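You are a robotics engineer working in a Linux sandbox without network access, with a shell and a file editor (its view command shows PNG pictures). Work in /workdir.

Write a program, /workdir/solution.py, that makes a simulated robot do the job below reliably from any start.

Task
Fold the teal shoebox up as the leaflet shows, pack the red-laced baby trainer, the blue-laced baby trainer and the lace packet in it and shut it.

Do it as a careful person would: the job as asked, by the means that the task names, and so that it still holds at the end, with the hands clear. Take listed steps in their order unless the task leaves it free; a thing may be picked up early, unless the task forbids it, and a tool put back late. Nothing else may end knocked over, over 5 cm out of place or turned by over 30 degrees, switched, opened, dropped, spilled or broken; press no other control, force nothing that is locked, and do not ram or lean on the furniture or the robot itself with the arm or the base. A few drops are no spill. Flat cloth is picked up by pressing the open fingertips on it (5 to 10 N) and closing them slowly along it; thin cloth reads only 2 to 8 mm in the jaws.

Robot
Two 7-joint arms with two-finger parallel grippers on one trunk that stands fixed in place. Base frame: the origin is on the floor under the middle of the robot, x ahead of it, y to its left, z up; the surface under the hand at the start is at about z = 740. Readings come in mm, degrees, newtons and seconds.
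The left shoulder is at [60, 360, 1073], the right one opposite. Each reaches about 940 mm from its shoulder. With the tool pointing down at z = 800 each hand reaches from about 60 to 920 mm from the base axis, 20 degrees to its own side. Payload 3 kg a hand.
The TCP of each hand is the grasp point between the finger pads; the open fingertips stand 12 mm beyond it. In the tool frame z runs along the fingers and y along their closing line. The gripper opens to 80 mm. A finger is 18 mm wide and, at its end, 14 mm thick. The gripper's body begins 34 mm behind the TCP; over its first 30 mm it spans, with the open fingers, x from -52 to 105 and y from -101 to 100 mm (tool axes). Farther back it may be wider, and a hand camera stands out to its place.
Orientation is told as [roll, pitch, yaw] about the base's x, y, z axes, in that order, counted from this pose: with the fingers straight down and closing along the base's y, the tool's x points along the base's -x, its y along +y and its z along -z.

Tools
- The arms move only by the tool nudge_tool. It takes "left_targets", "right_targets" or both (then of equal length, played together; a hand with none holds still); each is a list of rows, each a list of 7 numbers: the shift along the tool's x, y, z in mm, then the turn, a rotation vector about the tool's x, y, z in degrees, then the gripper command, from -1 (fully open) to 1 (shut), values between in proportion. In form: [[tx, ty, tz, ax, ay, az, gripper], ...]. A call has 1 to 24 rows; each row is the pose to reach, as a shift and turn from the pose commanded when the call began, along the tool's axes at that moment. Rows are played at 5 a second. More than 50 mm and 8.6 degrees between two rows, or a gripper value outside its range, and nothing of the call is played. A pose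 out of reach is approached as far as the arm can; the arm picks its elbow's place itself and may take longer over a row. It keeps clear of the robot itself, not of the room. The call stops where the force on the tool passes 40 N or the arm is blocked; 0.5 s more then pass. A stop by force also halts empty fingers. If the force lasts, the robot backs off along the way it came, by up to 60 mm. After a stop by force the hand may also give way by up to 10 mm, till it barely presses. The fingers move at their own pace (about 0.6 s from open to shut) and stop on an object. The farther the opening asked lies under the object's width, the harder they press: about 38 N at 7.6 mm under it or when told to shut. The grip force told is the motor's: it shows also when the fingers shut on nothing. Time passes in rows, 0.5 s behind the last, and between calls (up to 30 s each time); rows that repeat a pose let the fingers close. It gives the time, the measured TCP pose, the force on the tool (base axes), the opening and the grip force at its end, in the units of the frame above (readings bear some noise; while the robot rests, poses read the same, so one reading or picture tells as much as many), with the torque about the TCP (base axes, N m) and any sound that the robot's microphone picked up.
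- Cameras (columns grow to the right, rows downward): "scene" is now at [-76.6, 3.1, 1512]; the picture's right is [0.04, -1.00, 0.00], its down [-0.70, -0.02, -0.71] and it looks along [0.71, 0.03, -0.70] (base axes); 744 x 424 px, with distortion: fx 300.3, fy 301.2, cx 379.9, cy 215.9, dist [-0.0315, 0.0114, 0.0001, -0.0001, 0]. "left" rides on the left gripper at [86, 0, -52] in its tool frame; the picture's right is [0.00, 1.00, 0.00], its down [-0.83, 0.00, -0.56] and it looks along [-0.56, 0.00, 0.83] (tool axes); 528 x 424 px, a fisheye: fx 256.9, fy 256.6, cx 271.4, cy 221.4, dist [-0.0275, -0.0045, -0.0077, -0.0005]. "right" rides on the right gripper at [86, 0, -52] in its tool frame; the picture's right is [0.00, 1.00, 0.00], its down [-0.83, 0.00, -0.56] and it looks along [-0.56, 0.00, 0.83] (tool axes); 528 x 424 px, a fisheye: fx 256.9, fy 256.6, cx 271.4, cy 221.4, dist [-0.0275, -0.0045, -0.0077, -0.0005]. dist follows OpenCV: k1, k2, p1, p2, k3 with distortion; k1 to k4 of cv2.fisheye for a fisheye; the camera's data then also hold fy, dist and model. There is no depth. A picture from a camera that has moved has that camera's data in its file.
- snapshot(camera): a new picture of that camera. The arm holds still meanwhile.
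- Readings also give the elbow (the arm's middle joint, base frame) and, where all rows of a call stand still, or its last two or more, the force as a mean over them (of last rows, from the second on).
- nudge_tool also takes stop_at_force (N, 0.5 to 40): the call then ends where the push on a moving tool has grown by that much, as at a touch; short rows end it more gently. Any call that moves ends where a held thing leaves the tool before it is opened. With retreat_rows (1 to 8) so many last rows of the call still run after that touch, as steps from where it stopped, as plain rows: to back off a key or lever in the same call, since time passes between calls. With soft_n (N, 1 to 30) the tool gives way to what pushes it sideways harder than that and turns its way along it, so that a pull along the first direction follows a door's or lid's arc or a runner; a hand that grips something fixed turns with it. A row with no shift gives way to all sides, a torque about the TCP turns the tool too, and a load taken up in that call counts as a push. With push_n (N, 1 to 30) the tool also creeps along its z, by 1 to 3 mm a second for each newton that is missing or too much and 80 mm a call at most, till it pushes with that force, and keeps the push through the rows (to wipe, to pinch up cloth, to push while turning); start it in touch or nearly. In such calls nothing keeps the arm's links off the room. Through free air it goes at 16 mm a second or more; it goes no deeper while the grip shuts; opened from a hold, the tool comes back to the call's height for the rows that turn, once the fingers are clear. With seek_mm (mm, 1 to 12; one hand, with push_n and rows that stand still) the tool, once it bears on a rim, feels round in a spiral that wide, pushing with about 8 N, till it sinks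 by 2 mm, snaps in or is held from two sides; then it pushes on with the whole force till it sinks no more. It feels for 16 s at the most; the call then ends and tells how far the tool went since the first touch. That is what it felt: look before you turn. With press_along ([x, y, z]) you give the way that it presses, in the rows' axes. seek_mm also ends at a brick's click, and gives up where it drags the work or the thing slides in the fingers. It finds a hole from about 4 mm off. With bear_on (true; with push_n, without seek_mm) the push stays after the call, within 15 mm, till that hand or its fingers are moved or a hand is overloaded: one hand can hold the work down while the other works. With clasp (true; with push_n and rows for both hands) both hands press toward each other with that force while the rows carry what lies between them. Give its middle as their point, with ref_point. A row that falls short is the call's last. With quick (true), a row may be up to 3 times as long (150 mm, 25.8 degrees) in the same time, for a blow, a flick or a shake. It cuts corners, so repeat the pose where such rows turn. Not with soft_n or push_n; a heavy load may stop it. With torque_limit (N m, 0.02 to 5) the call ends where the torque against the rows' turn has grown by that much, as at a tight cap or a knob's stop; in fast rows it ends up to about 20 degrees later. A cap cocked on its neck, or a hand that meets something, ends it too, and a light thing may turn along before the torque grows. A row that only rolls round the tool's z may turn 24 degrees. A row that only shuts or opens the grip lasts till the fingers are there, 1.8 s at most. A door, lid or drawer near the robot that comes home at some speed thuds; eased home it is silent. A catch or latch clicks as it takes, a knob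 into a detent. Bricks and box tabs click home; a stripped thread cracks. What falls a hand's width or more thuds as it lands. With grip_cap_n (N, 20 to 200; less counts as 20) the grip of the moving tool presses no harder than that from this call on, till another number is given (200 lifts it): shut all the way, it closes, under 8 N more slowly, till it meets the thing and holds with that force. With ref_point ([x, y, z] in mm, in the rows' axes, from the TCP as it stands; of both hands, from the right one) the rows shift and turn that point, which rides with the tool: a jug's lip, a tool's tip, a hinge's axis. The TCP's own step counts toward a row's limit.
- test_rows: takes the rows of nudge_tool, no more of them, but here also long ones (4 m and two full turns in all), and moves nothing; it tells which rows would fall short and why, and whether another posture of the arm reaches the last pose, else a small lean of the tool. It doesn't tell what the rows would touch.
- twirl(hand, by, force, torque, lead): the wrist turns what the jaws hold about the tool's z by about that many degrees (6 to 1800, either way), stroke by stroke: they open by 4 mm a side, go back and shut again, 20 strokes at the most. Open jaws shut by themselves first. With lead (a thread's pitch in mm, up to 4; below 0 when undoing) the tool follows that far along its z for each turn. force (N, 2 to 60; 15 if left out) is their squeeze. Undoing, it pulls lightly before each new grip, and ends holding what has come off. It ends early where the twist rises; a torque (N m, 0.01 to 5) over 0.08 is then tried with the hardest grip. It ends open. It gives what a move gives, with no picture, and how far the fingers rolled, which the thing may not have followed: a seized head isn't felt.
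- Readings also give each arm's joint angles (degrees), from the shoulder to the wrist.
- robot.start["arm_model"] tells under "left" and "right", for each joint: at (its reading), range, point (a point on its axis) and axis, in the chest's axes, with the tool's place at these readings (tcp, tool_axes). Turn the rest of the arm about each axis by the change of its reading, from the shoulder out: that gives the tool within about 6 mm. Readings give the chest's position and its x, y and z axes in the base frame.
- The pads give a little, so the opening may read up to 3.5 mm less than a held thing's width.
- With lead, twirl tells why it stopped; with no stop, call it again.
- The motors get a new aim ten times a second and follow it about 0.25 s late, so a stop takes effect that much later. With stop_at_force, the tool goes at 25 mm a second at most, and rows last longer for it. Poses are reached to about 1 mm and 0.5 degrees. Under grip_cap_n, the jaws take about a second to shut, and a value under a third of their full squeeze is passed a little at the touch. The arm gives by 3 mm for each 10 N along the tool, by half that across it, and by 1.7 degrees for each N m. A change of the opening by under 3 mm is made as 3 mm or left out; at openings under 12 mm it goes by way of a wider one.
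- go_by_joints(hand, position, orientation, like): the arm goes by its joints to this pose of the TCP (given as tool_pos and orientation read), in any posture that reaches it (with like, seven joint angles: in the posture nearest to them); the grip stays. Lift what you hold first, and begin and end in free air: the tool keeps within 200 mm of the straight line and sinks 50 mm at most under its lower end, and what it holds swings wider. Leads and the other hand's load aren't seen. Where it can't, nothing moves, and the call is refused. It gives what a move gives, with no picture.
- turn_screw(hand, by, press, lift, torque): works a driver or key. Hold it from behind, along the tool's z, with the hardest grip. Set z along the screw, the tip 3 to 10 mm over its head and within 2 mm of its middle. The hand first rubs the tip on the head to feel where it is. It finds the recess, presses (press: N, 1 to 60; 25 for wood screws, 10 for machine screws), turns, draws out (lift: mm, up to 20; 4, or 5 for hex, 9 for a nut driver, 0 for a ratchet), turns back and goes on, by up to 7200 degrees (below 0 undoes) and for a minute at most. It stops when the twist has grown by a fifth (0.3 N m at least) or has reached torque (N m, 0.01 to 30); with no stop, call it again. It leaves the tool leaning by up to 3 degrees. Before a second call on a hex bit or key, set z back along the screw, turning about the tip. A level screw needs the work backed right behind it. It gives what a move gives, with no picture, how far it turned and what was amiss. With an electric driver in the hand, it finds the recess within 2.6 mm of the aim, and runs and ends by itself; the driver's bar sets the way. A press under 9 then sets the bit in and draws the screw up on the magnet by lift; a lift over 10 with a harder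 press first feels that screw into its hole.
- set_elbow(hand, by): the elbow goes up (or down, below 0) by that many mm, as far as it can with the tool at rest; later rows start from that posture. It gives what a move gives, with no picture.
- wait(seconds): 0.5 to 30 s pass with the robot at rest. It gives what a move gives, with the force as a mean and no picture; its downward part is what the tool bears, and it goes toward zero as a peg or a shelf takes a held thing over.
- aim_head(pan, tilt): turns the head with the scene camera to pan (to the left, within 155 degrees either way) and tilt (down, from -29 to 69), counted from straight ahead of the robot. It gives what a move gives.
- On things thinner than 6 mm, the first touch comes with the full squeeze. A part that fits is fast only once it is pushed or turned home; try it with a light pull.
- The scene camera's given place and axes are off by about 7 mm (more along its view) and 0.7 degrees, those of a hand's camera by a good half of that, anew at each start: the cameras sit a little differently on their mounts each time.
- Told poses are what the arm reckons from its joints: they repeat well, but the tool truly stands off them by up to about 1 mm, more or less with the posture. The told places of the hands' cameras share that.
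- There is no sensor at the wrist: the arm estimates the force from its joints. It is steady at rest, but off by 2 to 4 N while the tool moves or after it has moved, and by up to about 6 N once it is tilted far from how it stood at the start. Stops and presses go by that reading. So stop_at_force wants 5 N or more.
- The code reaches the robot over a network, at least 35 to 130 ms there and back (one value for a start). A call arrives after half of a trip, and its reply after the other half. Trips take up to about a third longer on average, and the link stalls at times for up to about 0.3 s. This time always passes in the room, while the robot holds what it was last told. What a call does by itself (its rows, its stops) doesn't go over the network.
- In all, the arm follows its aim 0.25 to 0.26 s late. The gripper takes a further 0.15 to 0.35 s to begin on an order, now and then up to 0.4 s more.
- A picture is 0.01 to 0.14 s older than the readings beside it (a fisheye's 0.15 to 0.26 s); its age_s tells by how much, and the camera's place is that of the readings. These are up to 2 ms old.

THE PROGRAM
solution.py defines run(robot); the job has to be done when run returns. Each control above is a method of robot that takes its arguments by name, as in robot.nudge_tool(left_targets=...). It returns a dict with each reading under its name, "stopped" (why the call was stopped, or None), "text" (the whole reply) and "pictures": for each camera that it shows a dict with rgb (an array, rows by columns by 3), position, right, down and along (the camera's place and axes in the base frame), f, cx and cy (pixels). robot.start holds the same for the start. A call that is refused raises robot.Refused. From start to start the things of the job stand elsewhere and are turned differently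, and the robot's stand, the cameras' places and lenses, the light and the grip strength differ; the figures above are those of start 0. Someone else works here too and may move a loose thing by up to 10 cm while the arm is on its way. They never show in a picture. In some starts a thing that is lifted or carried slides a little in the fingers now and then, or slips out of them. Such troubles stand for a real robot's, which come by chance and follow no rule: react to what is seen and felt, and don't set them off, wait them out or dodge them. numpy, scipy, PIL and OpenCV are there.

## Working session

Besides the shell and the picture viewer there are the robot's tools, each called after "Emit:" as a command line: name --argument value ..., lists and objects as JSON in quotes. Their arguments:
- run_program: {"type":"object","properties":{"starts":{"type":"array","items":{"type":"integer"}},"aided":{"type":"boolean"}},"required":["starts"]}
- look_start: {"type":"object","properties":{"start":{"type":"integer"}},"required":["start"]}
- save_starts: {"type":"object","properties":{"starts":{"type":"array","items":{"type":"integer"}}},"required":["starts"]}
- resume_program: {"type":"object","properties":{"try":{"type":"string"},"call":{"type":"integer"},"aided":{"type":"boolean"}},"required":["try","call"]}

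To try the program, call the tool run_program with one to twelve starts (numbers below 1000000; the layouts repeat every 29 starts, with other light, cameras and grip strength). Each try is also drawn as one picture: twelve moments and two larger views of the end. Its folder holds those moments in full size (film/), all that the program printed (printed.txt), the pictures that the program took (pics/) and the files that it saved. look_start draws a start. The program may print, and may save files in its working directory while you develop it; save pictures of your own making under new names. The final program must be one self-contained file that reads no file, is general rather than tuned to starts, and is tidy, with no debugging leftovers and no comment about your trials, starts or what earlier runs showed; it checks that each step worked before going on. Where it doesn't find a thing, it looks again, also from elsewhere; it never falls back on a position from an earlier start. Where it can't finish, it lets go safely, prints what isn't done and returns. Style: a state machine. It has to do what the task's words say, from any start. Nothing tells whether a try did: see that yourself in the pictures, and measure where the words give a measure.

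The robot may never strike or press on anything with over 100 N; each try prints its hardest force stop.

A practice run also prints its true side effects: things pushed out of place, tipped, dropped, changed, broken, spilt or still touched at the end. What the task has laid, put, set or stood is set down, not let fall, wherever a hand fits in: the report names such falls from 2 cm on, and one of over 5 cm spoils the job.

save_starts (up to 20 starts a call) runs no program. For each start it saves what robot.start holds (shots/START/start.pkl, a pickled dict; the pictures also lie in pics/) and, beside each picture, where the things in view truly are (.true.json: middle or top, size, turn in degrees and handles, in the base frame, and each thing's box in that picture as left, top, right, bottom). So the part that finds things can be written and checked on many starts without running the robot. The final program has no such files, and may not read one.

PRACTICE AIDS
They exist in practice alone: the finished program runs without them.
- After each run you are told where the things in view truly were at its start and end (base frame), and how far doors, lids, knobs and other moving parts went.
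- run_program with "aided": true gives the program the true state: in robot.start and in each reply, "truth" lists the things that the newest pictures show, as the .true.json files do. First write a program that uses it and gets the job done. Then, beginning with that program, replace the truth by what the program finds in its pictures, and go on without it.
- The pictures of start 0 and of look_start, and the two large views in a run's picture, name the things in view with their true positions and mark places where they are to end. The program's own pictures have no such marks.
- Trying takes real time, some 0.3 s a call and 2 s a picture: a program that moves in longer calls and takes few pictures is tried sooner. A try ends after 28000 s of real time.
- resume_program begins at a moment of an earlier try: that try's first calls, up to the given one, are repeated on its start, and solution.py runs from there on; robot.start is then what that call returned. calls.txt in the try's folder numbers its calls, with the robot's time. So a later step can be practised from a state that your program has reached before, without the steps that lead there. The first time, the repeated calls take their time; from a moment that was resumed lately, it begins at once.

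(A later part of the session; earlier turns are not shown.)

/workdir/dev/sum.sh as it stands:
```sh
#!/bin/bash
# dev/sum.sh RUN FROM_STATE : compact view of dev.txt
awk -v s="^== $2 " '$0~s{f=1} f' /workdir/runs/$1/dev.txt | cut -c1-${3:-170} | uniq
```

Emit:
run_program --starts '[50,59,60,61,63,64]' --aided true

```text
start 50: the program ran to its end; ended at 811 s after 454 calls; force stops 0; side effects: none; picture: runs/089_start50/film.png
truly, at the start (base frame, mm): teal shoebox middle [540.0, 15.0, 747.0], turned -89.0 degrees; red-laced baby trainer middle [708.0, 317.0, 766.0], turned 130.0 degrees; teal shoebox inside top [544.0, 15.0, 748.0], turned -89.0 degrees; blue-laced baby trainer middle [692.0, -239.0, 766.0], turned 45.0 degrees; lace packet middle [468.0, -281.0, 755.0], turned 42.0 degrees; teal shoebox left inner wall middle [539.0, 190.0, 747.0], turned to -0.0 degrees (shut 90.0, open 0.0); teal shoebox left wall top middle [539.0, 160.0, 747.0], turned to -0.0 degrees (shut 90.0, open 0.0); teal shoebox left outer wall middle [539.0, 129.0, 747.0], turned to 0.0 degrees (shut 90.0, open 0.0); teal shoebox left front ear middle [456.0, 122.0, 747.0], turned to -0.0 degrees (shut 90.0, open 0.0); teal shoebox left back ear middle [622.0, 123.0, 747.0], turned to 0.0 degrees (shut 90.0, open 0.0); teal shoebox front wall middle [456.0, 14.0, 747.0], turned to 0.0 degrees (shut 90.0, open 0.0); teal shoebox left lid wing middle [709.0, 115.0, 747.0], turned to 0.0 degrees (shut 90.0, open 0.0); teal shoebox back wall middle [625.0, 15.0, 747.0], turned to -0.0 degrees (shut 90.0, open 0.0); packing kit board middle [615.0, 15.0, 743.0], turned -89.0 degrees; teal shoebox lid middle [708.0, 16.0, 747.0], turned to 0.0 degrees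 (shut 90.0, open 0.0); teal shoebox right inner wall middle [542.0, -161.0, 747.0], turned to -0.0 degrees (shut 90.0, open 0.0)
truly, at the end (base frame, mm): teal shoebox left wall top middle [500.0, 81.0, 804.0], turned to 88.4 degrees (shut 90.0, open 0.0); teal shoebox right wall top middle [524.0, -85.0, 804.0], turned to 87.8 degrees (shut 90.0, open 0.0); teal shoebox left lid wing middle [501.0, 70.0, 781.0], turned to 103.1 degrees (shut 90.0, open 0.0); teal shoebox right lid wing middle [522.0, -78.0, 781.0], turned to 92.5 degrees (shut 90.0, open 0.0); teal shoebox left outer wall middle [500.0, 83.0, 776.0], turned to 89.6 degrees (shut 90.0, open 0.0); teal shoebox left inner wall middle [500.0, 78.0, 776.0], turned to 92.0 degrees (shut 90.0, open 0.0); teal shoebox right outer wall middle [525.0, -87.0, 776.0], turned to 89.5 degrees (shut 90.0, open 0.0); teal shoebox right inner wall middle [524.0, -82.0, 776.0], turned to 91.5 degrees (shut 90.0, open 0.0); teal shoebox lid middle [512.0, -2.0, 802.0], turned to 91.3 degrees (shut 90.0, open 0.0); teal shoebox front wall middle [456.0, -10.0, 775.0], turned to 89.4 degrees (shut 90.0, open 0.0); packing kit board middle [616.0, 16.0, 743.0], turned -89.0 degrees
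truly, parts that move: teal shoebox left inner wall turns from 90 (shut) to 0 (open) degrees: -0 at the start, -0 to 103.8 on the way, 92 at the end; teal shoebox left wall top turns from 90 (shut) to 0 (open) degrees: -0 at the start, -0.1 to 103.7 on the way, 88.4 at the end; teal shoebox left outer wall turns from 90 (shut) to 0 (open) degrees: 0 at the start, -3.8 to 90.5 on the way, 89.6 at the end; teal shoebox left front ear turns from 90 (shut) to 0 (open) degrees: -0 at the start, -0 to 172 on the way, 89.5 at the end; teal shoebox left back ear turns from 90 (shut) to 0 (open) degrees: 0 at the start, -28.3 to 161.2 on the way, 89.5 at the end; teal shoebox front wall turns from 90 (shut) to 0 (open) degrees: 0 at the start, 0 to 125.3 on the way, 89.4 at the end; teal shoebox left lid wing turns from 90 (shut) to 0 (open) degrees: 0 at the start, 0 to 172 on the way, 103.1 at the end; teal shoebox back wall turns from 90 (shut) to 0 (open) degrees: -0 at the start, -0.1 to 154.1 on the way, 90.7 at the end
The box is folded, packed and shut.

start 59: the program ran to its end; ended at 800 s after 447 calls; force stops 0; side effects: none; picture: runs/089_start59/film.png
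truly, at the start (base frame, mm): teal shoebox middle [559.0, 24.0, 747.0], turned -116.0 degrees; red-laced baby trainer middle [659.0, 279.0, 766.0], turned -90.0 degrees; teal shoebox inside top [562.0, 22.0, 748.0], turned -116.0 degrees; blue-laced baby trainer middle [701.0, -269.0, 766.0], turned -38.0 degrees; lace packet middle [560.0, -399.0, 755.0], turned 98.0 degrees; teal shoebox right inner wall middle [481.0, -133.0, 747.0], turned to -0.0 degrees (shut 90.0, open 0.0); teal shoebox right wall top middle [494.0, -106.0, 747.0], turned to -0.0 degrees (shut 90.0, open 0.0); teal shoebox right back ear middle [585.0, -109.0, 747.0], turned to 0.0 degrees (shut 90.0, open 0.0); teal shoebox right outer wall middle [508.0, -78.0, 747.0], turned to 0.0 degrees (shut 90.0, open 0.0); teal shoebox left outer wall middle [609.0, 127.0, 747.0], turned to 0.0 degrees (shut 90.0, open 0.0); teal shoebox left wall top middle [623.0, 154.0, 747.0], turned to -0.0 degrees (shut 90.0, open 0.0); teal shoebox left inner wall middle [636.0, 182.0, 747.0], turned to -0.0 degrees (shut 90.0, open 0.0); teal shoebox right lid wing middle [667.0, -140.0, 747.0], turned to 0.0 degrees (shut 90.0, open 0.0); teal shoebox left front ear middle [532.0, 158.0, 747.0], turned to -0.0 degrees (shut 90.0, open 0.0); teal shoebox left back ear middle [681.0, 84.0, 747.0], turned to 0.0 degrees (shut 90.0, open 0.0); teal shoebox right front ear middle [436.0, -36.0, 747.0], turned to -0.0 degrees (shut 90.0, open 0.0)
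truly, at the end (base frame, mm): teal shoebox right wall top middle [510.0, -127.0, 804.0], turned to 87.8 degrees (shut 90.0, open 0.0); teal shoebox left wall top middle [498.0, 40.0, 804.0], turned to 88.0 degrees (shut 90.0, open 0.0); teal shoebox right lid wing middle [508.0, -120.0, 781.0], turned to 92.9 degrees (shut 90.0, open 0.0); teal shoebox left lid wing middle [498.0, 30.0, 782.0], turned to 99.8 degrees (shut 90.0, open 0.0); teal shoebox right outer wall middle [510.0, -129.0, 776.0], turned to 89.5 degrees (shut 90.0, open 0.0); teal shoebox right inner wall middle [510.0, -124.0, 776.0], turned to 91.7 degrees (shut 90.0, open 0.0); teal shoebox left outer wall middle [498.0, 43.0, 776.0], turned to 89.5 degrees (shut 90.0, open 0.0); teal shoebox left inner wall middle [498.0, 37.0, 776.0], turned to 91.3 degrees (shut 90.0, open 0.0); teal shoebox lid middle [504.0, -43.0, 803.0], turned to 90.5 degrees (shut 90.0, open 0.0); teal shoebox front wall middle [448.0, -47.0, 775.0], turned to 89.5 degrees (shut 90.0, open 0.0); packing kit board middle [613.0, -20.0, 743.0], turned -90.0 degrees
truly, parts that move: teal shoebox right inner wall turns from 90 (shut) to 0 (open) degrees: -0 at the start, -0 to 105.5 on the way, 91.7 at the end; teal shoebox right wall top turns from 90 (shut) to 0 (open) degrees: -0 at the start, -0.1 to 97.1 on the way, 87.8 at the end; teal shoebox right back ear turns from 90 (shut) to 0 (open) degrees: 0 at the start, -30.6 to 163.4 on the way, 89.5 at the end; teal shoebox right outer wall turns from 90 (shut) to 0 (open) degrees: 0 at the start, -1.8 to 90.6 on the way, 89.5 at the end; teal shoebox left outer wall turns from 90 (shut) to 0 (open) degrees: 0 at the start, -4.1 to 90.5 on the way, 89.5 at the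 end; teal shoebox left wall top turns from 90 (shut) to 0 (open) degrees: -0 at the start, -0.1 to 103.5 on the way, 88 at the end; teal shoebox left inner wall turns from 90 (shut) to 0 (open) degrees: -0 at the start, -0 to 95.6 on the way, 91.3 at the end; teal shoebox right lid wing turns from 90 (shut) to 0 (open) degrees: 0 at the start, 0 to 172 on the way, 92.9 at the end
The box is folded, packed and shut.

start 60: the program ran to its end; ended at 739 s after 427 calls; force stops 0; side effects: none; picture: runs/089_start60/film.png
truly, at the start (base frame, mm): teal shoebox middle [637.0, -75.0, 747.0], turned 47.0 degrees; red-laced baby trainer middle [750.0, 226.0, 766.0], turned -160.0 degrees; teal shoebox inside top [634.0, -72.0, 748.0], turned 47.0 degrees; blue-laced baby trainer middle [749.0, -272.0, 766.0], turned 107.0 degrees; lace packet middle [470.0, -310.0, 755.0], turned 5.0 degrees; teal shoebox right lid wing middle [582.0, 113.0, 747.0], turned to 0.0 degrees (shut 90.0, open 0.0); teal shoebox tuck flap middle [457.0, 96.0, 747.0], turned to 0.0 degrees (shut 90.0, open 0.0); teal shoebox lid middle [515.0, 41.0, 747.0], turned to 0.0 degrees (shut 90.0, open 0.0); teal shoebox back wall middle [576.0, -17.0, 747.0], turned to -0.0 degrees (shut 90.0, open 0.0); teal shoebox right back ear middle [651.0, 60.0, 747.0], turned to 0.0 degrees (shut 90.0, open 0.0); packing kit board middle [613.0, 3.0, 743.0], turned -90.0 degrees; teal shoebox left lid wing middle [446.0, -30.0, 747.0], turned to 0.0 degrees (shut 90.0, open 0.0); teal shoebox left back ear middle [503.0, -96.0, 747.0], turned to 0.0 degrees (shut 90.0, open 0.0); teal shoebox right outer wall middle [716.0, 8.0, 747.0], turned to 0.0 degrees (shut 90.0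, open 0.0); teal shoebox left inner wall middle [516.0, -202.0, 747.0], turned to -0.0 degrees (shut 90.0, open 0.0); teal shoebox right wall top middle [737.0, 30.0, 747.0], turned to -0.0 degrees (shut 90.0, open 0.0)
truly, at the end (base frame, mm): teal shoebox middle [515.0, -42.0, 747.0], turned -86.0 degrees; red-laced baby trainer middle [511.0, 5.0, 768.0], turned -84.0 degrees; teal shoebox inside top [519.0, -41.0, 748.0], turned -86.0 degrees; blue-laced baby trainer middle [518.0, -95.0, 768.0], turned -81.0 degrees; lace packet middle [517.0, -43.0, 757.0], turned 94.0 degrees; teal shoebox tuck flap middle [480.0, -44.0, 887.0], turned to 66.2 degrees (shut 90.0, open 0.0); teal shoebox right lid wing middle [524.0, -118.0, 837.0], turned to 92.8 degrees (shut 90.0, open 0.0); teal shoebox left lid wing middle [515.0, 31.0, 837.0], turned to 103.2 degrees (shut 90.0, open 0.0); teal shoebox right wall top middle [521.0, -125.0, 804.0], turned to 87.6 degrees (shut 90.0, open 0.0); teal shoebox lid middle [537.0, -40.0, 848.0], turned to 35.2 degrees (shut 90.0, open 0.0); teal shoebox left wall top middle [509.0, 42.0, 804.0], turned to 88.5 degrees (shut 90.0, open 0.0); teal shoebox right outer wall middle [521.0, -127.0, 776.0], turned to 89.6 degrees (shut 90.0, open 0.0); teal shoebox right inner wall middle [520.0, -123.0, 776.0], turned to 92.4 degrees (shut 90.0, open 0.0); teal shoebox left outer wall middle [509.0, 44.0, 776.0], turned to 89.5 degrees (shut 90.0, open 0.0); teal shoebox front wall middle [459.0, -45.0, 775.0], turned to 90.4 degrees (shut 90.0, open 0.0); teal shoebox back wall middle [570.0, -38.0, 776.0], turned to 91.2 degrees (shut 90.0, open 0.0)
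truly, parts that move: teal shoebox right lid wing turns from 90 (shut) to 0 (open) degrees: 0 at the start, 0 to 172 on the way, 92.8 at the end; teal shoebox tuck flap turns from 90 (shut) to 0 (open) degrees: 0 at the start, -0.3 to 108.4 on the way, 66.2 at the end; teal shoebox lid turns from 90 (shut) to 0 (open) degrees: 0 at the start, 0 to 61.6 on the way, 35.2 at the end; teal shoebox back wall turns from 90 (shut) to 0 (open) degrees: -0 at the start, -0.1 to 155 on the way, 91.2 at the end; teal shoebox right back ear turns from 90 (shut) to 0 (open) degrees: 0 at the start, -30.4 to 164.6 on the way, 89.5 at the end; teal shoebox left lid wing turns from 90 (shut) to 0 (open) degrees: 0 at the start, 0 to 172 on the way, 103.2 at the end; teal shoebox left back ear turns from 90 (shut) to 0 (open) degrees: 0 at the start, -30.4 to 162.8 on the way, 89.5 at the end; teal shoebox right outer wall turns from 90 (shut) to 0 (open) degrees: 0 at the start, -2.1 to 90.5 on the way, 89.6 at the end
Trying to shut the lid: the tuck does not go in.
Trying to shut the lid: the lid has sprung back with its tuck outside.
Trying to shut the lid: the lid has sprung back with its tuck outside.
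Trying to shut the lid: the lid has sprung back with its tuck outside.
Trying to shut the lid: the lid has sprung back with its tuck outside.
Trying to shut the lid: the lid has sprung back with its tuck outside.
Trying to shut the lid: the lid has sprung back with its tuck outside.
Not done: shut the lid.

start 61: the program ran to its end; ended at 772 s after 438 calls; force stops 0; side effects: none; picture: runs/089_start61/film.png
truly, at the start (base frame, mm): teal shoebox middle [680.0, -37.0, 747.0], turned 41.0 degrees; red-laced baby trainer middle [777.0, 185.0, 766.0], turned -89.0 degrees; teal shoebox inside top [677.0, -34.0, 748.0], turned 41.0 degrees; blue-laced baby trainer middle [790.0, -276.0, 766.0], turned -108.0 degrees; lace packet middle [542.0, -349.0, 755.0], turned 110.0 degrees; teal shoebox tuck flap middle [518.0, 151.0, 747.0], turned to 0.0 degrees (shut 90.0, open 0.0); teal shoebox lid middle [571.0, 90.0, 747.0], turned to 0.0 degrees (shut 90.0, open 0.0); teal shoebox left lid wing middle [494.0, 27.0, 747.0], turned to 0.0 degrees (shut 90.0, open 0.0); teal shoebox right lid wing middle [644.0, 156.0, 747.0], turned to 0.0 degrees (shut 90.0, open 0.0); teal shoebox back wall middle [625.0, 27.0, 747.0], turned to -0.0 degrees (shut 90.0, open 0.0); teal shoebox left back ear middle [544.0, -45.0, 747.0], turned to 0.0 degrees (shut 90.0, open 0.0); teal shoebox right back ear middle [708.0, 96.0, 747.0], turned to 0.0 degrees (shut 90.0, open 0.0); packing kit board middle [664.0, 4.0, 743.0], turned -90.0 degrees; teal shoebox left inner wall middle [547.0, -152.0, 747.0], turned to -0.0 degrees (shut 90.0, open 0.0); teal shoebox left front ear middle [652.0, -170.0, 747.0], turned to -0.0 degrees (shut 90.0, open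 0.0); teal shoebox left wall top middle [570.0, -132.0, 747.0], turned to -0.0 degrees (shut 90.0, open 0.0)
truly, at the end (base frame, mm): teal shoebox right wall top middle [559.0, -86.0, 804.0], turned to 87.8 degrees (shut 90.0, open 0.0); teal shoebox left wall top middle [547.0, 81.0, 804.0], turned to 87.7 degrees (shut 90.0, open 0.0); teal shoebox right lid wing middle [558.0, -78.0, 781.0], turned to 93.5 degrees (shut 90.0, open 0.0); teal shoebox left lid wing middle [547.0, 72.0, 782.0], turned to 98.1 degrees (shut 90.0, open 0.0); teal shoebox right outer wall middle [559.0, -88.0, 776.0], turned to 89.6 degrees (shut 90.0, open 0.0); teal shoebox right inner wall middle [559.0, -83.0, 776.0], turned to 92.4 degrees (shut 90.0, open 0.0); teal shoebox left outer wall middle [546.0, 83.0, 776.0], turned to 89.5 degrees (shut 90.0, open 0.0); teal shoebox left inner wall middle [547.0, 78.0, 776.0], turned to 91.8 degrees (shut 90.0, open 0.0); teal shoebox lid middle [553.0, -2.0, 803.0], turned to 90.7 degrees (shut 90.0, open 0.0); teal shoebox front wall middle [497.0, -6.0, 775.0], turned to 89.7 degrees (shut 90.0, open 0.0); packing kit board middle [665.0, 4.0, 743.0], turned -90.0 degrees
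truly, parts that move: teal shoebox tuck flap turns from 90 (shut) to 0 (open) degrees: 0 at the start, 0 to 114 on the way, 88.8 at the end; teal shoebox lid turns from 90 (shut) to 0 (open) degrees: 0 at the start, -1.4 to 90.8 on the way, 90.7 at the end; teal shoebox left lid wing turns from 90 (shut) to 0 (open) degrees: 0 at the start, 0 to 172 on the way, 98.1 at the end; teal shoebox right lid wing turns from 90 (shut) to 0 (open) degrees: 0 at the start, 0 to 172 on the way, 93.5 at the end; teal shoebox back wall turns from 90 (shut) to 0 (open) degrees: -0 at the start, -0.1 to 154.6 on the way, 90.5 at the end; teal shoebox left back ear turns from 90 (shut) to 0 (open) degrees: 0 at the start, -28.9 to 162.7 on the way, 89.5 at the end; teal shoebox right back ear turns from 90 (shut) to 0 (open) degrees: 0 at the start, -28.9 to 163.1 on the way, 89.5 at the end; teal shoebox left inner wall turns from 90 (shut) to 0 (open) degrees: -0 at the start, -0 to 103.7 on the way, 91.8 at the end
The box is folded, packed and shut.

start 63: the program ran to its end; ended at 796 s after 458 calls; force stops 0; side effects: none; picture: runs/089_start63/film.png
truly, at the start (base frame, mm): teal shoebox middle [535.0, 25.0, 747.0], turned -90.0 degrees; red-laced baby trainer middle [647.0, 290.0, 766.0], turned 143.0 degrees; teal shoebox inside top [539.0, 25.0, 748.0], turned -90.0 degrees; blue-laced baby trainer middle [664.0, -201.0, 766.0], turned 73.0 degrees; lace packet middle [514.0, -222.0, 755.0], turned -84.0 degrees; teal shoebox right inner wall middle [535.0, -150.0, 747.0], turned to -0.0 degrees (shut 90.0, open 0.0); teal shoebox right wall top middle [535.0, -120.0, 747.0], turned to -0.0 degrees (shut 90.0, open 0.0); teal shoebox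 right outer wall middle [535.0, -89.0, 747.0], turned to 0.0 degrees (shut 90.0, open 0.0); teal shoebox right front ear middle [452.0, -83.0, 747.0], turned to -0.0 degrees (shut 90.0, open 0.0); teal shoebox right back ear middle [618.0, -83.0, 747.0], turned to 0.0 degrees (shut 90.0, open 0.0); teal shoebox left back ear middle [618.0, 133.0, 747.0], turned to 0.0 degrees (shut 90.0, open 0.0); teal shoebox left lid wing middle [705.0, 124.0, 747.0], turned to 0.0 degrees (shut 90.0, open 0.0); teal shoebox left inner wall middle [535.0, 201.0, 747.0], turned to -0.0 degrees (shut 90.0, open 0.0); teal shoebox right lid wing middle [705.0, -74.0, 747.0], turned to 0.0 degrees (shut 90.0, open 0.0); teal shoebox left wall top middle [535.0, 171.0, 747.0], turned to -0.0 degrees (shut 90.0, open 0.0); teal shoebox left outer wall middle [535.0, 140.0, 747.0], turned to 0.0 degrees (shut 90.0, open 0.0)
truly, at the end (base frame, mm): teal shoebox right wall top middle [526.0, -52.0, 804.0], turned to 88.5 degrees (shut 90.0, open 0.0); teal shoebox left wall top middle [502.0, 114.0, 804.0], turned to 88.8 degrees (shut 90.0, open 0.0); teal shoebox right lid wing middle [524.0, -44.0, 781.0], turned to 92.6 degrees (shut 90.0, open 0.0); teal shoebox right outer wall middle [526.0, -54.0, 776.0], turned to 89.5 degrees (shut 90.0, open 0.0); teal shoebox right inner wall middle [526.0, -49.0, 776.0], turned to 90.8 degrees (shut 90.0, open 0.0); teal shoebox left lid wing middle [503.0, 104.0, 781.0], turned to 100.5 degrees (shut 90.0, open 0.0); teal shoebox left outer wall middle [502.0, 117.0, 776.0], turned to 89.5 degrees (shut 90.0, open 0.0); teal shoebox left inner wall middle [503.0, 112.0, 776.0], turned to 90.9 degrees (shut 90.0, open 0.0); teal shoebox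 lid middle [515.0, 31.0, 802.0], turned to 91.4 degrees (shut 90.0, open 0.0); teal shoebox front wall middle [458.0, 23.0, 775.0], turned to 89.4 degrees (shut 90.0, open 0.0); teal shoebox back wall middle [569.0, 39.0, 776.0], turned to 90.8 degrees (shut 90.0, open 0.0); packing kit board middle [611.0, 25.0, 743.0], turned -90.0 degrees
truly, parts that move: teal shoebox right inner wall turns from 90 (shut) to 0 (open) degrees: -0 at the start, -0 to 101.1 on the way, 90.8 at the end; teal shoebox right wall top turns from 90 (shut) to 0 (open) degrees: -0 at the start, -0.1 to 94.4 on the way, 88.5 at the end; teal shoebox right outer wall turns from 90 (shut) to 0 (open) degrees: 0 at the start, -1.7 to 90.5 on the way, 89.5 at the end; teal shoebox right front ear turns from 90 (shut) to 0 (open) degrees: -0 at the start, -0 to 172 on the way, 89.5 at the end; teal shoebox right back ear turns from 90 (shut) to 0 (open) degrees: 0 at the start, -29.2 to 163.8 on the way, 89.5 at the end; teal shoebox left back ear turns from 90 (shut) to 0 (open) degrees: 0 at the start, -29.2 to 163.2 on the way, 89.5 at the end; teal shoebox left lid wing turns from 90 (shut) to 0 (open) degrees: 0 at the start, 0 to 172 on the way, 100.5 at the end; teal shoebox left inner wall turns from 90 (shut) to 0 (open) degrees: -0 at the start, -0 to 103.3 on the way, 90.9 at the end
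The box is folded, packed and shut.

start 64: the program ran to its end; ended at 862 s after 478 calls; force stops 0; side effects: none; picture: runs/089_start64/film.png
truly, at the start (base frame, mm): teal shoebox middle [651.0, 24.0, 747.0], turned 150.0 degrees; red-laced baby trainer middle [772.0, 232.0, 766.0], turned 84.0 degrees; teal shoebox inside top [649.0, 21.0, 748.0], turned 150.0 degrees; blue-laced baby trainer middle [790.0, -248.0, 766.0], turned 127.0 degrees; lace packet middle [508.0, -299.0, 755.0], turned -1.0 degrees; teal shoebox right front ear middle [600.0, 150.0, 747.0], turned to -0.0 degrees (shut 90.0, open 0.0); teal shoebox front wall middle [694.0, 97.0, 747.0], turned to 0.0 degrees (shut 90.0, open 0.0); teal shoebox right outer wall middle [553.0, 82.0, 747.0], turned to 0.0 degrees (shut 90.0, open 0.0); teal shoebox right wall top middle [526.0, 98.0, 747.0], turned to -0.0 degrees (shut 90.0, open 0.0); teal shoebox right inner wall middle [500.0, 113.0, 747.0], turned to -0.0 degrees (shut 90.0, open 0.0); packing kit board middle [659.0, 14.0, 743.0], turned -91.0 degrees; teal shoebox left front ear middle [786.0, 41.0, 747.0], turned to -0.0 degrees (shut 90.0, open 0.0); teal shoebox right back ear middle [516.0, 7.0, 747.0], turned to 0.0 degrees (shut 90.0, open 0.0); teal shoebox tuck flap middle [526.0, -190.0, 747.0], turned to 0.0 degrees (shut 90.0, open 0.0); teal shoebox back wall middle [609.0, -49.0, 747.0], turned to -0.0 degrees (shut 90.0, open 0.0); teal shoebox left outer wall middle [750.0, -33.0, 747.0], turned to 0.0 degrees (shut 90.0, open 0.0)
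truly, at the end (base frame, mm): teal shoebox left wall top middle [545.0, 70.0, 804.0], turned to 88.3 degrees (shut 90.0, open 0.0); teal shoebox right wall top middle [558.0, -97.0, 804.0], turned to 88.3 degrees (shut 90.0, open 0.0); teal shoebox left lid wing middle [545.0, 61.0, 782.0], turned to 96.7 degrees (shut 90.0, open 0.0); teal shoebox right lid wing middle [557.0, -90.0, 781.0], turned to 92.4 degrees (shut 90.0, open 0.0); teal shoebox left outer wall middle [545.0, 72.0, 776.0], turned to 89.6 degrees (shut 90.0, open 0.0); teal shoebox right outer wall middle [559.0, -99.0, 776.0], turned to 89.5 degrees (shut 90.0, open 0.0); teal shoebox left inner wall middle [545.0, 67.0, 776.0], turned to 91.9 degrees (shut 90.0, open 0.0); teal shoebox right inner wall middle [558.0, -94.0, 776.0], turned to 91.0 degrees (shut 90.0, open 0.0); teal shoebox lid middle [552.0, -14.0, 803.0], turned to 90.4 degrees (shut 90.0, open 0.0); teal shoebox back wall middle [607.0, -9.0, 776.0], turned to 90.8 degrees (shut 90.0, open 0.0); teal shoebox front wall middle [496.0, -18.0, 775.0], turned to 89.6 degrees (shut 90.0, open 0.0); packing kit board middle [660.0, 14.0, 743.0], turned -91.0 degrees
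truly, parts that move: teal shoebox right front ear turns from 90 (shut) to 0 (open) degrees: -0 at the start, -0 to 172 on the way, 89.5 at the end; teal shoebox front wall turns from 90 (shut) to 0 (open) degrees: 0 at the start, 0 to 126.8 on the way, 89.6 at the end; teal shoebox right outer wall turns from 90 (shut) to 0 (open) degrees: 0 at the start, -4.2 to 90.5 on the way, 89.5 at the end; teal shoebox right wall top turns from 90 (shut) to 0 (open) degrees: -0 at the start, -0.1 to 89.1 on the way, 88.3 at the end; teal shoebox right inner wall turns from 90 (shut) to 0 (open) degrees: -0 at the start, -0 to 105.5 on the way, 91 at the end; teal shoebox left front ear turns from 90 (shut) to 0 (open) degrees: -0 at the start, -0 to 172 on the way, 89.5 at the end; teal shoebox right back ear turns from 90 (shut) to 0 (open) degrees: 0 at the start, -27.9 to 164.6 on the way, 89.5 at the end; teal shoebox tuck flap turns from 90 (shut) to 0 (open) degrees: 0 at the start, 0 to 114 on the way, 89.2 at the end
The box is folded, packed and shut.
```

```bash
cd /workdir; dev/sum.sh 089_start60 10; tail -60 runs/089_start60/log.txt; ls runs/089_start60
```

```text
== 10 pack the lace packet call 337 t593  
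  at_box lace None ([272, -30, 9], 95, 0)
  good 343 lace [ 470. -309.] 5 0 m1.2 ('err', [-0.0, -1.0], 0, 0)
  good 343 red- [500.  13.] -97 0 m1.7 ('err', [5.7, 1.2], -9, 0)
  good 343 blue [503. -97.] -80 0 m1.7 ('err', [-6.5, 0.5], 6, 0)
  good 347 lace [ 471. -310.] 5 0 m0.4 ('err', [-0.7, -0.1], 0, 0)
  good 349 lace [ 471. -310.] 5 0 m0.3 ('err', [-1.1, 0.4], 0, 0)
  held 355 mid 20.2 sag 0.4 tilt -1.1 bias [1.0, 0.0] gap 28.8 ('true', [0.0, 19.4, -12.9], 1)
  held 357 mid 19.9 sag -0.6 tilt 0.4 bias [1.0, 0.0] gap 28.8 ('true', [-0.4, 19.3, -12.0], 0)
  held 359 mid 19.9 sag -0.4 tilt 0.3 bias [1.0, 0.0] gap 28.8 ('true', [-0.3, 18.6, -12.7], 0)
  box 368 [501. -34.] -91.0 ('err', [2.0, 1.2], -0.0) m0.043 back=91 lid=3/4 tuck=3/4
  at_box lace [[3, -23, 14], [1, 28, 12]] ([3, 1, 11], -180, 0)
== 11 fold the wings in call 369 t638  
  box 388 [507. -39.] -88.3 ('err', [1.9, 1.7], -1.3) m0.046 back=91/89 lid=-1/0 tuck=3/2 Lwing=166/172 Rwing=92/93
== 12 shut the lid call 389 t681  
   TEXT 401 stopped in row 3 (right hand): the force on the tool changed by as much as was asked; the commanded pose now l
  TROUBLE at 401 ('l', [-93.0, -21.0, 66.0], [3.0, -6.0, 2.0], 30.6, [-21, 42, 37, 133, 98, 55, 7]) ('r', [12.0, -30.0, 98.0], [0.0, 0.0, 3.0], 39.6, [71, 22, -39, 140, -
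Trying to shut the lid: the tuck does not go in.
  box 411 [515. -41.] -86.3 ('err', [0.4, 1.3], -0.3) m0.057 lid=35/35 tuck=67/66 back=91 Lwing=93/103 Rwing=92/93
== 12 shut the lid call 412 t731  
  TROUBLE at 412 ('l', [-145.0, 3.0, 265.0], [1.0, -0.0, -0.0], 80.1, [-2, -2, 31, 130, 1, 52, -61]) ('r', [135.0, -16.0, 265.0], [-0.0, -2.0, 1.0], 79.6, [22, -6, 1, 136
Trying to shut the lid: the lid has sprung back with its tuck outside.
  box 414 [515. -41.] -86.2 ('err', [0.4, 1.3], -0.2) m0.056 lid=35/35 tuck=67/66 back=91 Lwing=93/103 Rwing=92/93
== 12 shut the lid call 415 t733  
  TROUBLE at 415 ('l', [-145.0, 3.0, 265.0], [1.0, -0.0, -0.0], 80.1, [-2, -2, 31, 130, 1, 52, -61]) ('r', [135.0, -16.0, 265.0], [-1.0, -2.0, 1.0], 79.6, [22, -6, 1, 136
Trying to shut the lid: the lid has sprung back with its tuck outside.
  box 417 [515. -41.] -86.2 ('err', [0.4, 1.4], -0.2) m0.053 lid=35/35 tuck=67/66 back=91 Lwing=93/103 Rwing=92/93
== 12 shut the lid call 418 t734  
  TROUBLE at 418 ('l', [-145.0, 3.0, 265.0], [1.0, -0.0, -0.0], 80.1, [-2, -2, 31, 130, 1, 52, -61]) ('r', [135.0, -16.0, 265.0], [-1.0, -2.0, 1.0], 79.6, [22, -6, 1, 136
Trying to shut the lid: the lid has sprung back with its tuck outside.
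  box 420 [515. -41.] -86.2 ('err', [0.4, 1.4], -0.2) m0.057 lid=35/35 tuck=67/66 back=91 Lwing=93/103 Rwing=92/93
== 12 shut the lid call 421 t736  
  TROUBLE at 421 ('l', [-145.0, 3.0, 265.0], [1.0, -0.0, -0.0], 80.1, [-2, -2, 31, 130, 1, 52, -61]) ('r', [135.0, -16.0, 265.0], [-1.0, -2.0, 1.0], 79.6, [22, -6, 1, 136
Trying to shut the lid: the lid has sprung back with its tuck outside.
  box 423 [515. -41.] -86.2 ('err', [0.3, 1.3], -0.2) m0.060 lid=35/35 tuck=67/66 back=91 Lwing=93/103 Rwing=92/93
== 12 shut the lid call 424 t737  
  TROUBLE at 424 ('l', [-145.0, 3.0, 265.0], [1.0, -0.0, -0.0], 80.1, [-2, -2, 31, 130, 1, 52, -61]) ('r', [135.0, -15.0, 265.0], [-1.0, -1.0, 1.0], 79.6, [22, -6, 1, 136
Trying to shut the lid: the lid has sprung back with its tuck outside.
  box 426 [515. -41.] -86.2 ('err', [0.4, 1.4], -0.2) m0.058 lid=35/35 tuck=67/66 back=91 Lwing=93/103 Rwing=92/93
== 12 shut the lid call 427 t739  
  TROUBLE at 427 ('l', [-145.0, 3.0, 265.0], [1.0, -0.0, -0.0], 80.1, [-2, -2, 31, 130, 1, 52, -61]) ('r', [135.0, -16.0, 265.0], [-0.0, -2.0, 1.0], 79.6, [22, -6, 1, 136
Trying to shut the lid: the lid has sprung back with its tuck outside.
Not done: shut the lid.
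346 nudge t606 r[251,-33,120]F[-1,-2,3]g59.6
348 nudge t607 r[252,-32,63]F[-1,-1,2]g59.6
350 nudge t610 r[253,-31,21]F[0,-1,2]g59.6
351 nudge t612 r[253,-31,21]F[0,-1,2]g28.8
353 nudge t613 r[253,-31,45]F[0,0,0]g28.8
354 nudge t616 r[264,-31,45]F[-1,-2,3]g28.8
356 nudge t620 r[3,-22,91]F[-2,-1,1]g28.8
358 nudge t622 r[3,-17,70]F[0,-1,5]g28.8
360 nudge t625 r[3,-17,27]F[-1,0,2]g28.8
361 nudge t627 r[3,-17,27]F[-1,0,2]g37.8
362 nudge t630 r[239,-41,201]F[-1,1,1]g37.8
363 go_by t632 l[-327,44,265]F[0,0,0]g80.1 r[140,0,265]F[-2,-2,0]g37.8
364 nudge t634 r[140,0,265]F[-2,-2,0]g80.1
365 go_by t636 l[-140,0,265]F[1,1,2]g80.1 r[140,0,265]F[-2,-2,1]g80.1
366 nudge t637 l[-141,0,265]F[1,1,1]g80.1
369 wait t638 l[-137,-3,265]F[1,1,1]g80.1 r[144,2,265]F[-2,-2,1]g80.1
370 nudge t639 l[-250,-5,265]F[1,-1,0]g80.1
371 go_by t641 l[-250,-5,265]F[0,0,-1]g80.1 r[15,44,270]F[-1,-3,2]g80.1
372 nudge t642 r[15,44,270]F[-1,-2,2]g70.0
373 nudge t645 r[0,56,209]F[-3,-1,3]g1.8
374 nudge t646 l[-241,90,263]F[0,0,1]g80.1
375 go_by t648 l[-210,130,150]F[1,-4,1]g80.1 r[0,56,209]F[0,-1,3]g1.8
376 nudge t649 l[-210,130,151]F[2,-5,2]g80.1
377 nudge t654 l[-62,79,112]F[0,-4,3]g80.1
378 nudge t656 l[-57,56,113]F[0,-3,3]g5.3
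379 nudge t658 r[0,56,268]F[0,0,2]g69.7
380 nudge t661 r[240,90,264]F[-1,0,2]g69.7
381 go_by t663 l[-55,56,113]F[2,-5,1]g5.1 r[209,130,150]F[-1,1,1]g69.7
382 nudge t665 r[210,130,150]F[0,1,2]g79.6
383 nudge t670 r[63,78,111]F[-3,-2,2]g79.9
384 nudge t672 r[58,56,111]F[2,-4,3]g5.7
385 nudge t677 r[231,30,200]F[0,1,2]g79.9
386 go_by t679 l[-56,56,113]F[2,-5,2]g5.1 r[140,3,265]F[0,-1,2]g79.9
387 nudge t680 r[140,3,265]F[-1,-1,2]g79.9
389 wait t681 l[-59,53,113]F[2,-5,2]g5.1 r[135,-10,265]F[-1,-1,2]g79.9
390 go_by t683 l[-59,53,113]F[3,-5,2]g5.1 r[39,135,270]F[-1,-2,1]g79.9
391 nudge t684 r[41,136,270]F[-3,-1,1]g79.9
392 nudge t689 r[11,42,174]F[1,0,4]g40.0
393 nudge t693 l[-230,31,201]F[2,-3,1]g80.1
395 go_by t697 l[-210,-22,181]F[2,-5,2]g80.1 r[16,39,174]F[-2,0,3]g40.3
396 nudge t698 l[-210,-21,182]F[3,-6,3]g30.6
397 nudge t701 l[-94,-21,69]F[2,-5,8]g30.6
398 nudge t702 l[-93,-21,68]F[2,-5,10]g30.6
399 nudge t708 r[12,-19,117]F[-1,-1,1]g40.3
400 nudge t710 l[-94,-22,66]F[2,-6,1]g30.6 r[11,-29,101]F[0,0,5]g40.5
401 nudge t711 r[12,-30,98]F[0,0,3]g39.6 STOP
402 nudge t714 l[-162,-21,78]F[3,-6,3]g30.6
403 nudge t716 l[-223,-17,265]F[2,-6,1]g30.6
404 nudge t718 r[12,-62,159]F[0,0,1]g39.6
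405 nudge t720 r[72,-67,265]F[1,0,0]g39.6
406 go_by t722 l[-223,-17,264]F[3,-6,3]g30.6 r[140,-11,265]F[-2,0,2]g39.6
407 nudge t723 r[140,-11,265]F[-2,0,2]g79.6
408 go_by t726 l[-140,11,265]F[0,-1,0]g30.6 r[140,-11,265]F[-1,-2,1]g79.6
409 nudge t728 l[-140,11,265]F[1,0,0]g80.1
412 wait t731 l[-145,3,265]F[1,0,0]g80.1 r[135,-16,265]F[0,-2,1]g79.6
415 wait t733 l[-145,3,265]F[1,0,0]g80.1 r[135,-16,265]F[-1,-2,1]g79.6
418 wait t734 l[-145,3,265]F[1,0,0]g80.1 r[135,-16,265]F[-1,-2,1]g79.6
421 wait t736 l[-145,3,265]F[1,0,0]g80.1 r[135,-16,265]F[-1,-2,1]g79.6
424 wait t737 l[-145,3,265]F[1,0,0]g80.1 r[135,-15,265]F[-1,-1,1]g79.6
427 wait t739 l[-145,3,265]F[1,0,0]g80.1 r[135,-16,265]F[0,-2,1]g79.6
calls.txt
dev.txt
film
film.png
log.txt
pics
printed.txt
rec.pkl
solution.py
state_1.pkl
state_124.pkl
state_161.pkl
state_183.pkl
state_214.pkl
state_256.pkl
state_289.pkl
state_324.pkl
state_337.pkl
state_34.pkl
state_369.pkl
state_389.pkl
state_412.pkl
state_415.pkl
state_418.pkl
state_421.pkl
state_424.pkl
state_427.pkl
state_98.pkl
```

View /workdir/runs/089_start60/film.png

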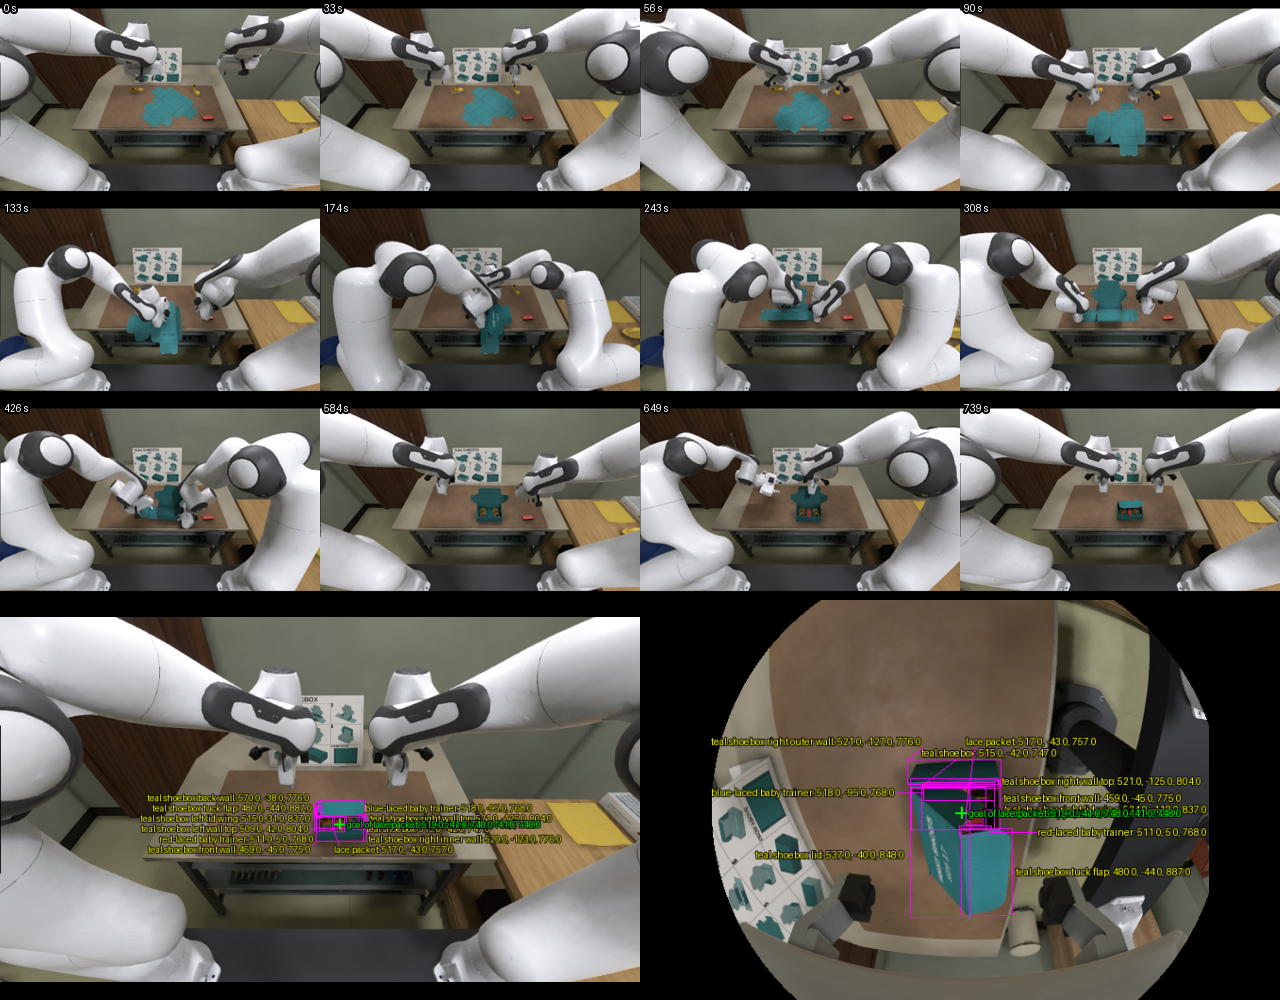

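```bash
cd /workdir; cat dev/trace.py; for s in 50 59 61 63 64; do echo == $s; dev/sum.sh 089_start$s 11 | cut -c1-150; tail -22 runs/089_start$s/log.txt | grep -A9 'l\[-21' | head -12| tail -9; done; grep -c . runs/089_start50/dev.txt; grep -E "^(Trying|A )|== [56]|lid=" runs/089_start50/dev.txt | cut -c1-170 | sed -n 1,14p
```

```text
def tell(job,tag='',cams=('scene','right','left'),names=None):
    r=job.eyes.robot._r; T={}
    for c in cams: T.update({t['name']:t for t in r.snapshot(camera=c).get('truth',[])})
    b=T.get('teal shoebox'); A=job.arms
    print('>>',tag,(job.box.local(b['centre'])[:2].round().tolist(),round(wrap(b['yaw']-job.box.yaw)),b['tilt']) if b else None,' '.join(f"{short(n)}={t['now']:.1f}" for n,t in sorted(T.items()) if 'now' in t and abs(t['now'])>3 and (not names or short(n) in names)),
          *[f"|{h[0]}{job.box.local(A.position(h)).round().astype(int).tolist()}F{A.force(h).round().astype(int).tolist()}g{A.gap(h):.1f}".replace(' ','') for h in HANDS],'clicks',A.clicks)
    return T
def setup(robot,n,box=None,opening=None):
    D=pickle.load(open(RESUME,'rb')); spy=Spy(robot,D['first'],n); job=Job(spy); spy.job=job; e=job.eyes
    e.mounts.update(D['mounts']); e.edge=Frame(*D['edge']); job.box=Box(*D['box']); job.goods=[Good(*x) for x in D['goods']]; job.places=D.get('places',{RED:-40,BLUE:40})
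    if box: job.box=Box(box[:2],box[2],job.box.folds)
    if opening: job.arms.opening=dict(zip(HANDS,opening))
    return job
def traced(job,**k):
    mv=job.arms.move
    def f(*a,**o):
        try: return mv(*a,**o)
        finally: tell(job,job.eyes.robot.n,**k)
    job.arms.move=f
== 50
== 11 fold the wings in call 408 t715  
  box 427 [508.  -3.] -85.5 ('err', [0.7, 1.4], -0.5) m0.053 back=91/89 lid=-2/0 tuck=5/4 Lwing=166/172 Rwing=92/93
== 12 shut the lid call 428 t757  
   TEXT 439 stopped in row 6 (right hand): the held thing left the tool; the commanded pose is now the measured one
  box 454 [512.  -2.] -81.5 ('err', [0.2, 0.3], 0.5) m0.037 lid=89 back=92 Lwing=93/103 Rwing=92/92
The box is folded, packed and shut.
437 nudge t780 l[-92,-21,70]F[-1,2,13]g29.8
438 nudge t785 l[-92,-22,69]F[-1,2,12]g29.8 r[10,-19,118]F[-2,2,5]g40.8
439 nudge t788 r[11,-30,100]F[1,-1,1]g40.6 STOP
440 nudge t789 r[10,-29,100]F[1,-2,1]g39.8
441 nudge t791 r[10,-36,89]F[2,0,0]g39.8
442 nudge t794 l[-211,-22,211]F[-1,4,0]g29.8
443 nudge t796 r[10,-37,71]F[1,-1,2]g39.6
444 nudge t797 r[10,-37,69]F[0,-1,4]g39.6
445 nudge t798 r[10,-37,69]F[0,-2,6]g39.6
== 59
== 11 fold the wings in call 402 t704  
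  box 421 [502. -43.] -88.5 ('err', [0.9, 1.2], -0.5) m0.063 back=91/89 lid=-0/0 tuck=6/5 Lwing=167/172 Rwing=92/93
== 12 shut the lid call 422 t749  
  box 447 [505. -43.] -86.2 ('err', [1.0, 0.0], -0.2) m0.038 lid=89 back=92 Lwing=93/100 Rwing=92/93
The box is folded, packed and shut.
431 nudge t771 l[-93,-20,70]F[1,0,10]g29.7
432 nudge t776 l[-93,-20,70]F[1,0,10]g29.7 r[9,-20,118]F[-2,-1,4]g40.2
433 nudge t778 l[-93,-20,70]F[1,0,10]g29.7 r[9,-31,101]F[-1,-1,3]g40.2
434 nudge t780 l[-93,-20,70]F[0,1,11]g29.7 r[10,-37,89]F[1,-1,1]g39.9
435 nudge t783 l[-211,-22,211]F[0,-2,-3]g29.7
436 nudge t786 r[10,-38,71]F[-2,0,3]g39.6
437 nudge t787 r[10,-37,70]F[0,-1,4]g39.6
438 nudge t788 r[10,-37,70]F[-1,-2,9]g39.6
439 nudge t789 r[10,-37,70]F[-1,-2,9]g39.6
== 61
== 11 fold the wings in call 383 t654  
  box 393 [549.   4.] -90.1 ('err', [0.4, 0.1], -0.1) m0.078 back=90 lid=3/3 tuck=12/12
  box 412 [552.  -1.] -87.6 ('err', [0.3, -0.3], -0.6) m0.065 back=91/89 lid=-1/0 tuck=6/4 Lwing=167/172 Rwing=92/94
== 12 shut the lid call 413 t720  
  box 438 [553.  -2.] -85.7 ('err', [0.4, -0.1], 0.3) m0.036 lid=89 back=92 Lwing=93/98 Rwing=92/94
The box is folded, packed and shut.
422 nudge t742 l[-93,-21,70]F[-2,0,12]g29.4
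423 nudge t748 l[-93,-21,69]F[-2,0,12]g29.4 r[10,-19,118]F[0,2,4]g39.9
424 nudge t750 l[-93,-21,69]F[-1,0,12]g29.4 r[11,-30,101]F[0,-1,3]g39.9
425 nudge t751 l[-93,-21,69]F[-1,-1,11]g29.4 r[11,-36,89]F[3,1,0]g40.1
426 nudge t754 l[-211,-22,211]F[-1,-1,-1]g29.4
427 nudge t757 r[10,-38,71]F[0,0,2]g39.5
428 nudge t758 r[10,-37,71]F[0,-2,5]g39.5
429 nudge t759 r[10,-37,71]F[0,-2,7]g39.5
430 nudge t760 r[10,-37,70]F[1,-1,9]g39.5
== 63
== 11 fold the wings in call 410 t701  
  box 429 [509.  32.] -86.7 ('err', [2.1, 0.7], -0.7) m0.040 back=92/90 lid=-2/0 tuck=1/-0 Lwing=166/172 Rwing=92/93
== 12 shut the lid call 430 t742  
  box 458 [516.  32.] -82.0 ('err', [1.7, 0.6], -0.0) m0.040 lid=89 back=92 Lwing=93/100 Rwing=92/93
The box is folded, packed and shut.
439 nudge t764 l[-93,-21,68]F[3,-1,8]g30.2
440 nudge t764 l[-93,-22,65]F[1,0,3]g30.2
441 nudge t765 l[-93,-21,63]F[1,-1,2]g30.2
442 nudge t766 l[-93,-21,61]F[2,0,2]g30.2
443 nudge t771 r[11,-20,117]F[1,1,0]g40.0
444 nudge t773 r[11,-30,101]F[2,2,2]g40.0
445 nudge t775 r[11,-37,88]F[1,2,0]g39.7
446 nudge t778 l[-210,-22,211]F[1,-2,1]g30.2
447 nudge t781 r[11,-38,71]F[2,1,1]g39.6
== 64
== 11 fold the wings in call 435 t771  
  box 454 [550. -12.] -87.5 ('err', [-0.1, 1.2], -0.5) m0.048 back=90/89 lid=-0/0 tuck=5/4 Lwing=167/172 Rwing=92/92
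== 12 shut the lid call 455 t813  
  box 478 [552. -13.] -85.2 ('err', [0.1, 1.1], -0.2) m0.034 lid=88 back=92 Lwing=93/97 Rwing=92/92
The box is folded, packed and shut.
464 nudge t840 l[-93,-22,70]F[2,2,14]g29.9 r[10,-19,117]F[-2,-1,2]g40.5
465 nudge t842 l[-93,-22,70]F[2,2,14]g29.9 r[11,-30,101]F[-2,1,0]g40.2
466 nudge t844 l[-93,-22,70]F[2,2,15]g29.9 r[11,-36,88]F[0,0,0]g40.5
467 nudge t846 l[-210,-22,211]F[3,2,1]g29.9
468 nudge t849 r[11,-37,71]F[-1,1,3]g40.0
469 nudge t850 r[11,-37,70]F[-1,1,4]g40.0
470 nudge t851 r[11,-37,70]F[-2,0,6]g40.0
471 nudge t852 r[11,-37,70]F[0,-1,10]g40.0
472 nudge t855 r[241,-39,200]F[1,1,1]g80.0
74
  box 142 [431. -33.] 1.9 ('err', [-0.4, -0.4], -0.1) m0.019 back=84/84 lid=1/3 tuck=9/9 Lbe=-13/-11 Rbe=-12/-11 front=62/60
  box 157 [501. 102.] -88.8 ('err', [-1.3, 1.0], 0.2) m0.030 back=80 lid=2/3 tuck=11/9 Lbe=-10/-11 Rbe=-10/-11 front=64
  box 179 [499. 104.] -88.0 ('err', [-1.3, 1.5], -0.0) m0.059 front=58 back=63 Lfe=95/91 Lbe=88/83 lid=3/3 tuck=9/9 Rbe=-8/-9
  box 201 [496. 103.] -89.0 ('err', [-1.0, 0.6], -0.0) m0.051 front=58 back=63 Rfe=95/92 Rbe=89/84 Lfe=96/91 Lbe=88/82 lid=4/3 tuck=9/9
== 5 roll and lock the right wall call 202 t358  
  box 235 [493. 102.] -88.8 ('err', [-0.2, -0.3], 0.2) m0.027 back=89 Lfe=100/91 Lbe=91/82 lid=2/4 tuck=10/9
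== 6 roll and lock the left wall call 236 t430  
  box 250 [498. -38.] -88.9 ('err', [0.2, 0.3], 0.1) m0.030 back=89 Lfe=100/91 Lbe=91/82 lid=2/3 tuck=10/9
  box 287 [496. -37.] -88.7 ('err', [0.7, 0.4], 0.3) m0.024 back=92 lid=-0/2 tuck=9/9
  box 320 [497. -36.] -89.1 ('err', [0.5, 1.0], -0.1) m0.032 back=92 lid=-0/2 tuck=10/9
  box 336 [502.   2.] -89.2 ('err', [0.8, 0.5], -0.2) m0.032 back=92 lid=-0/2 tuck=9/9
  box 362 [503.   2.] -88.4 ('err', [0.4, 1.0], -0.4) m0.049 back=92 lid=-0/2 tuck=10/9
  box 375 [504.   3.] -88.5 ('err', [0.7, 0.9], -0.5) m0.047 back=92 lid=-0/2 tuck=9/9
  box 407 [504.   3.] -88.5 ('err', [0.6, 0.6], -0.5) m0.053 back=92 lid=0/2 tuck=9/9
```

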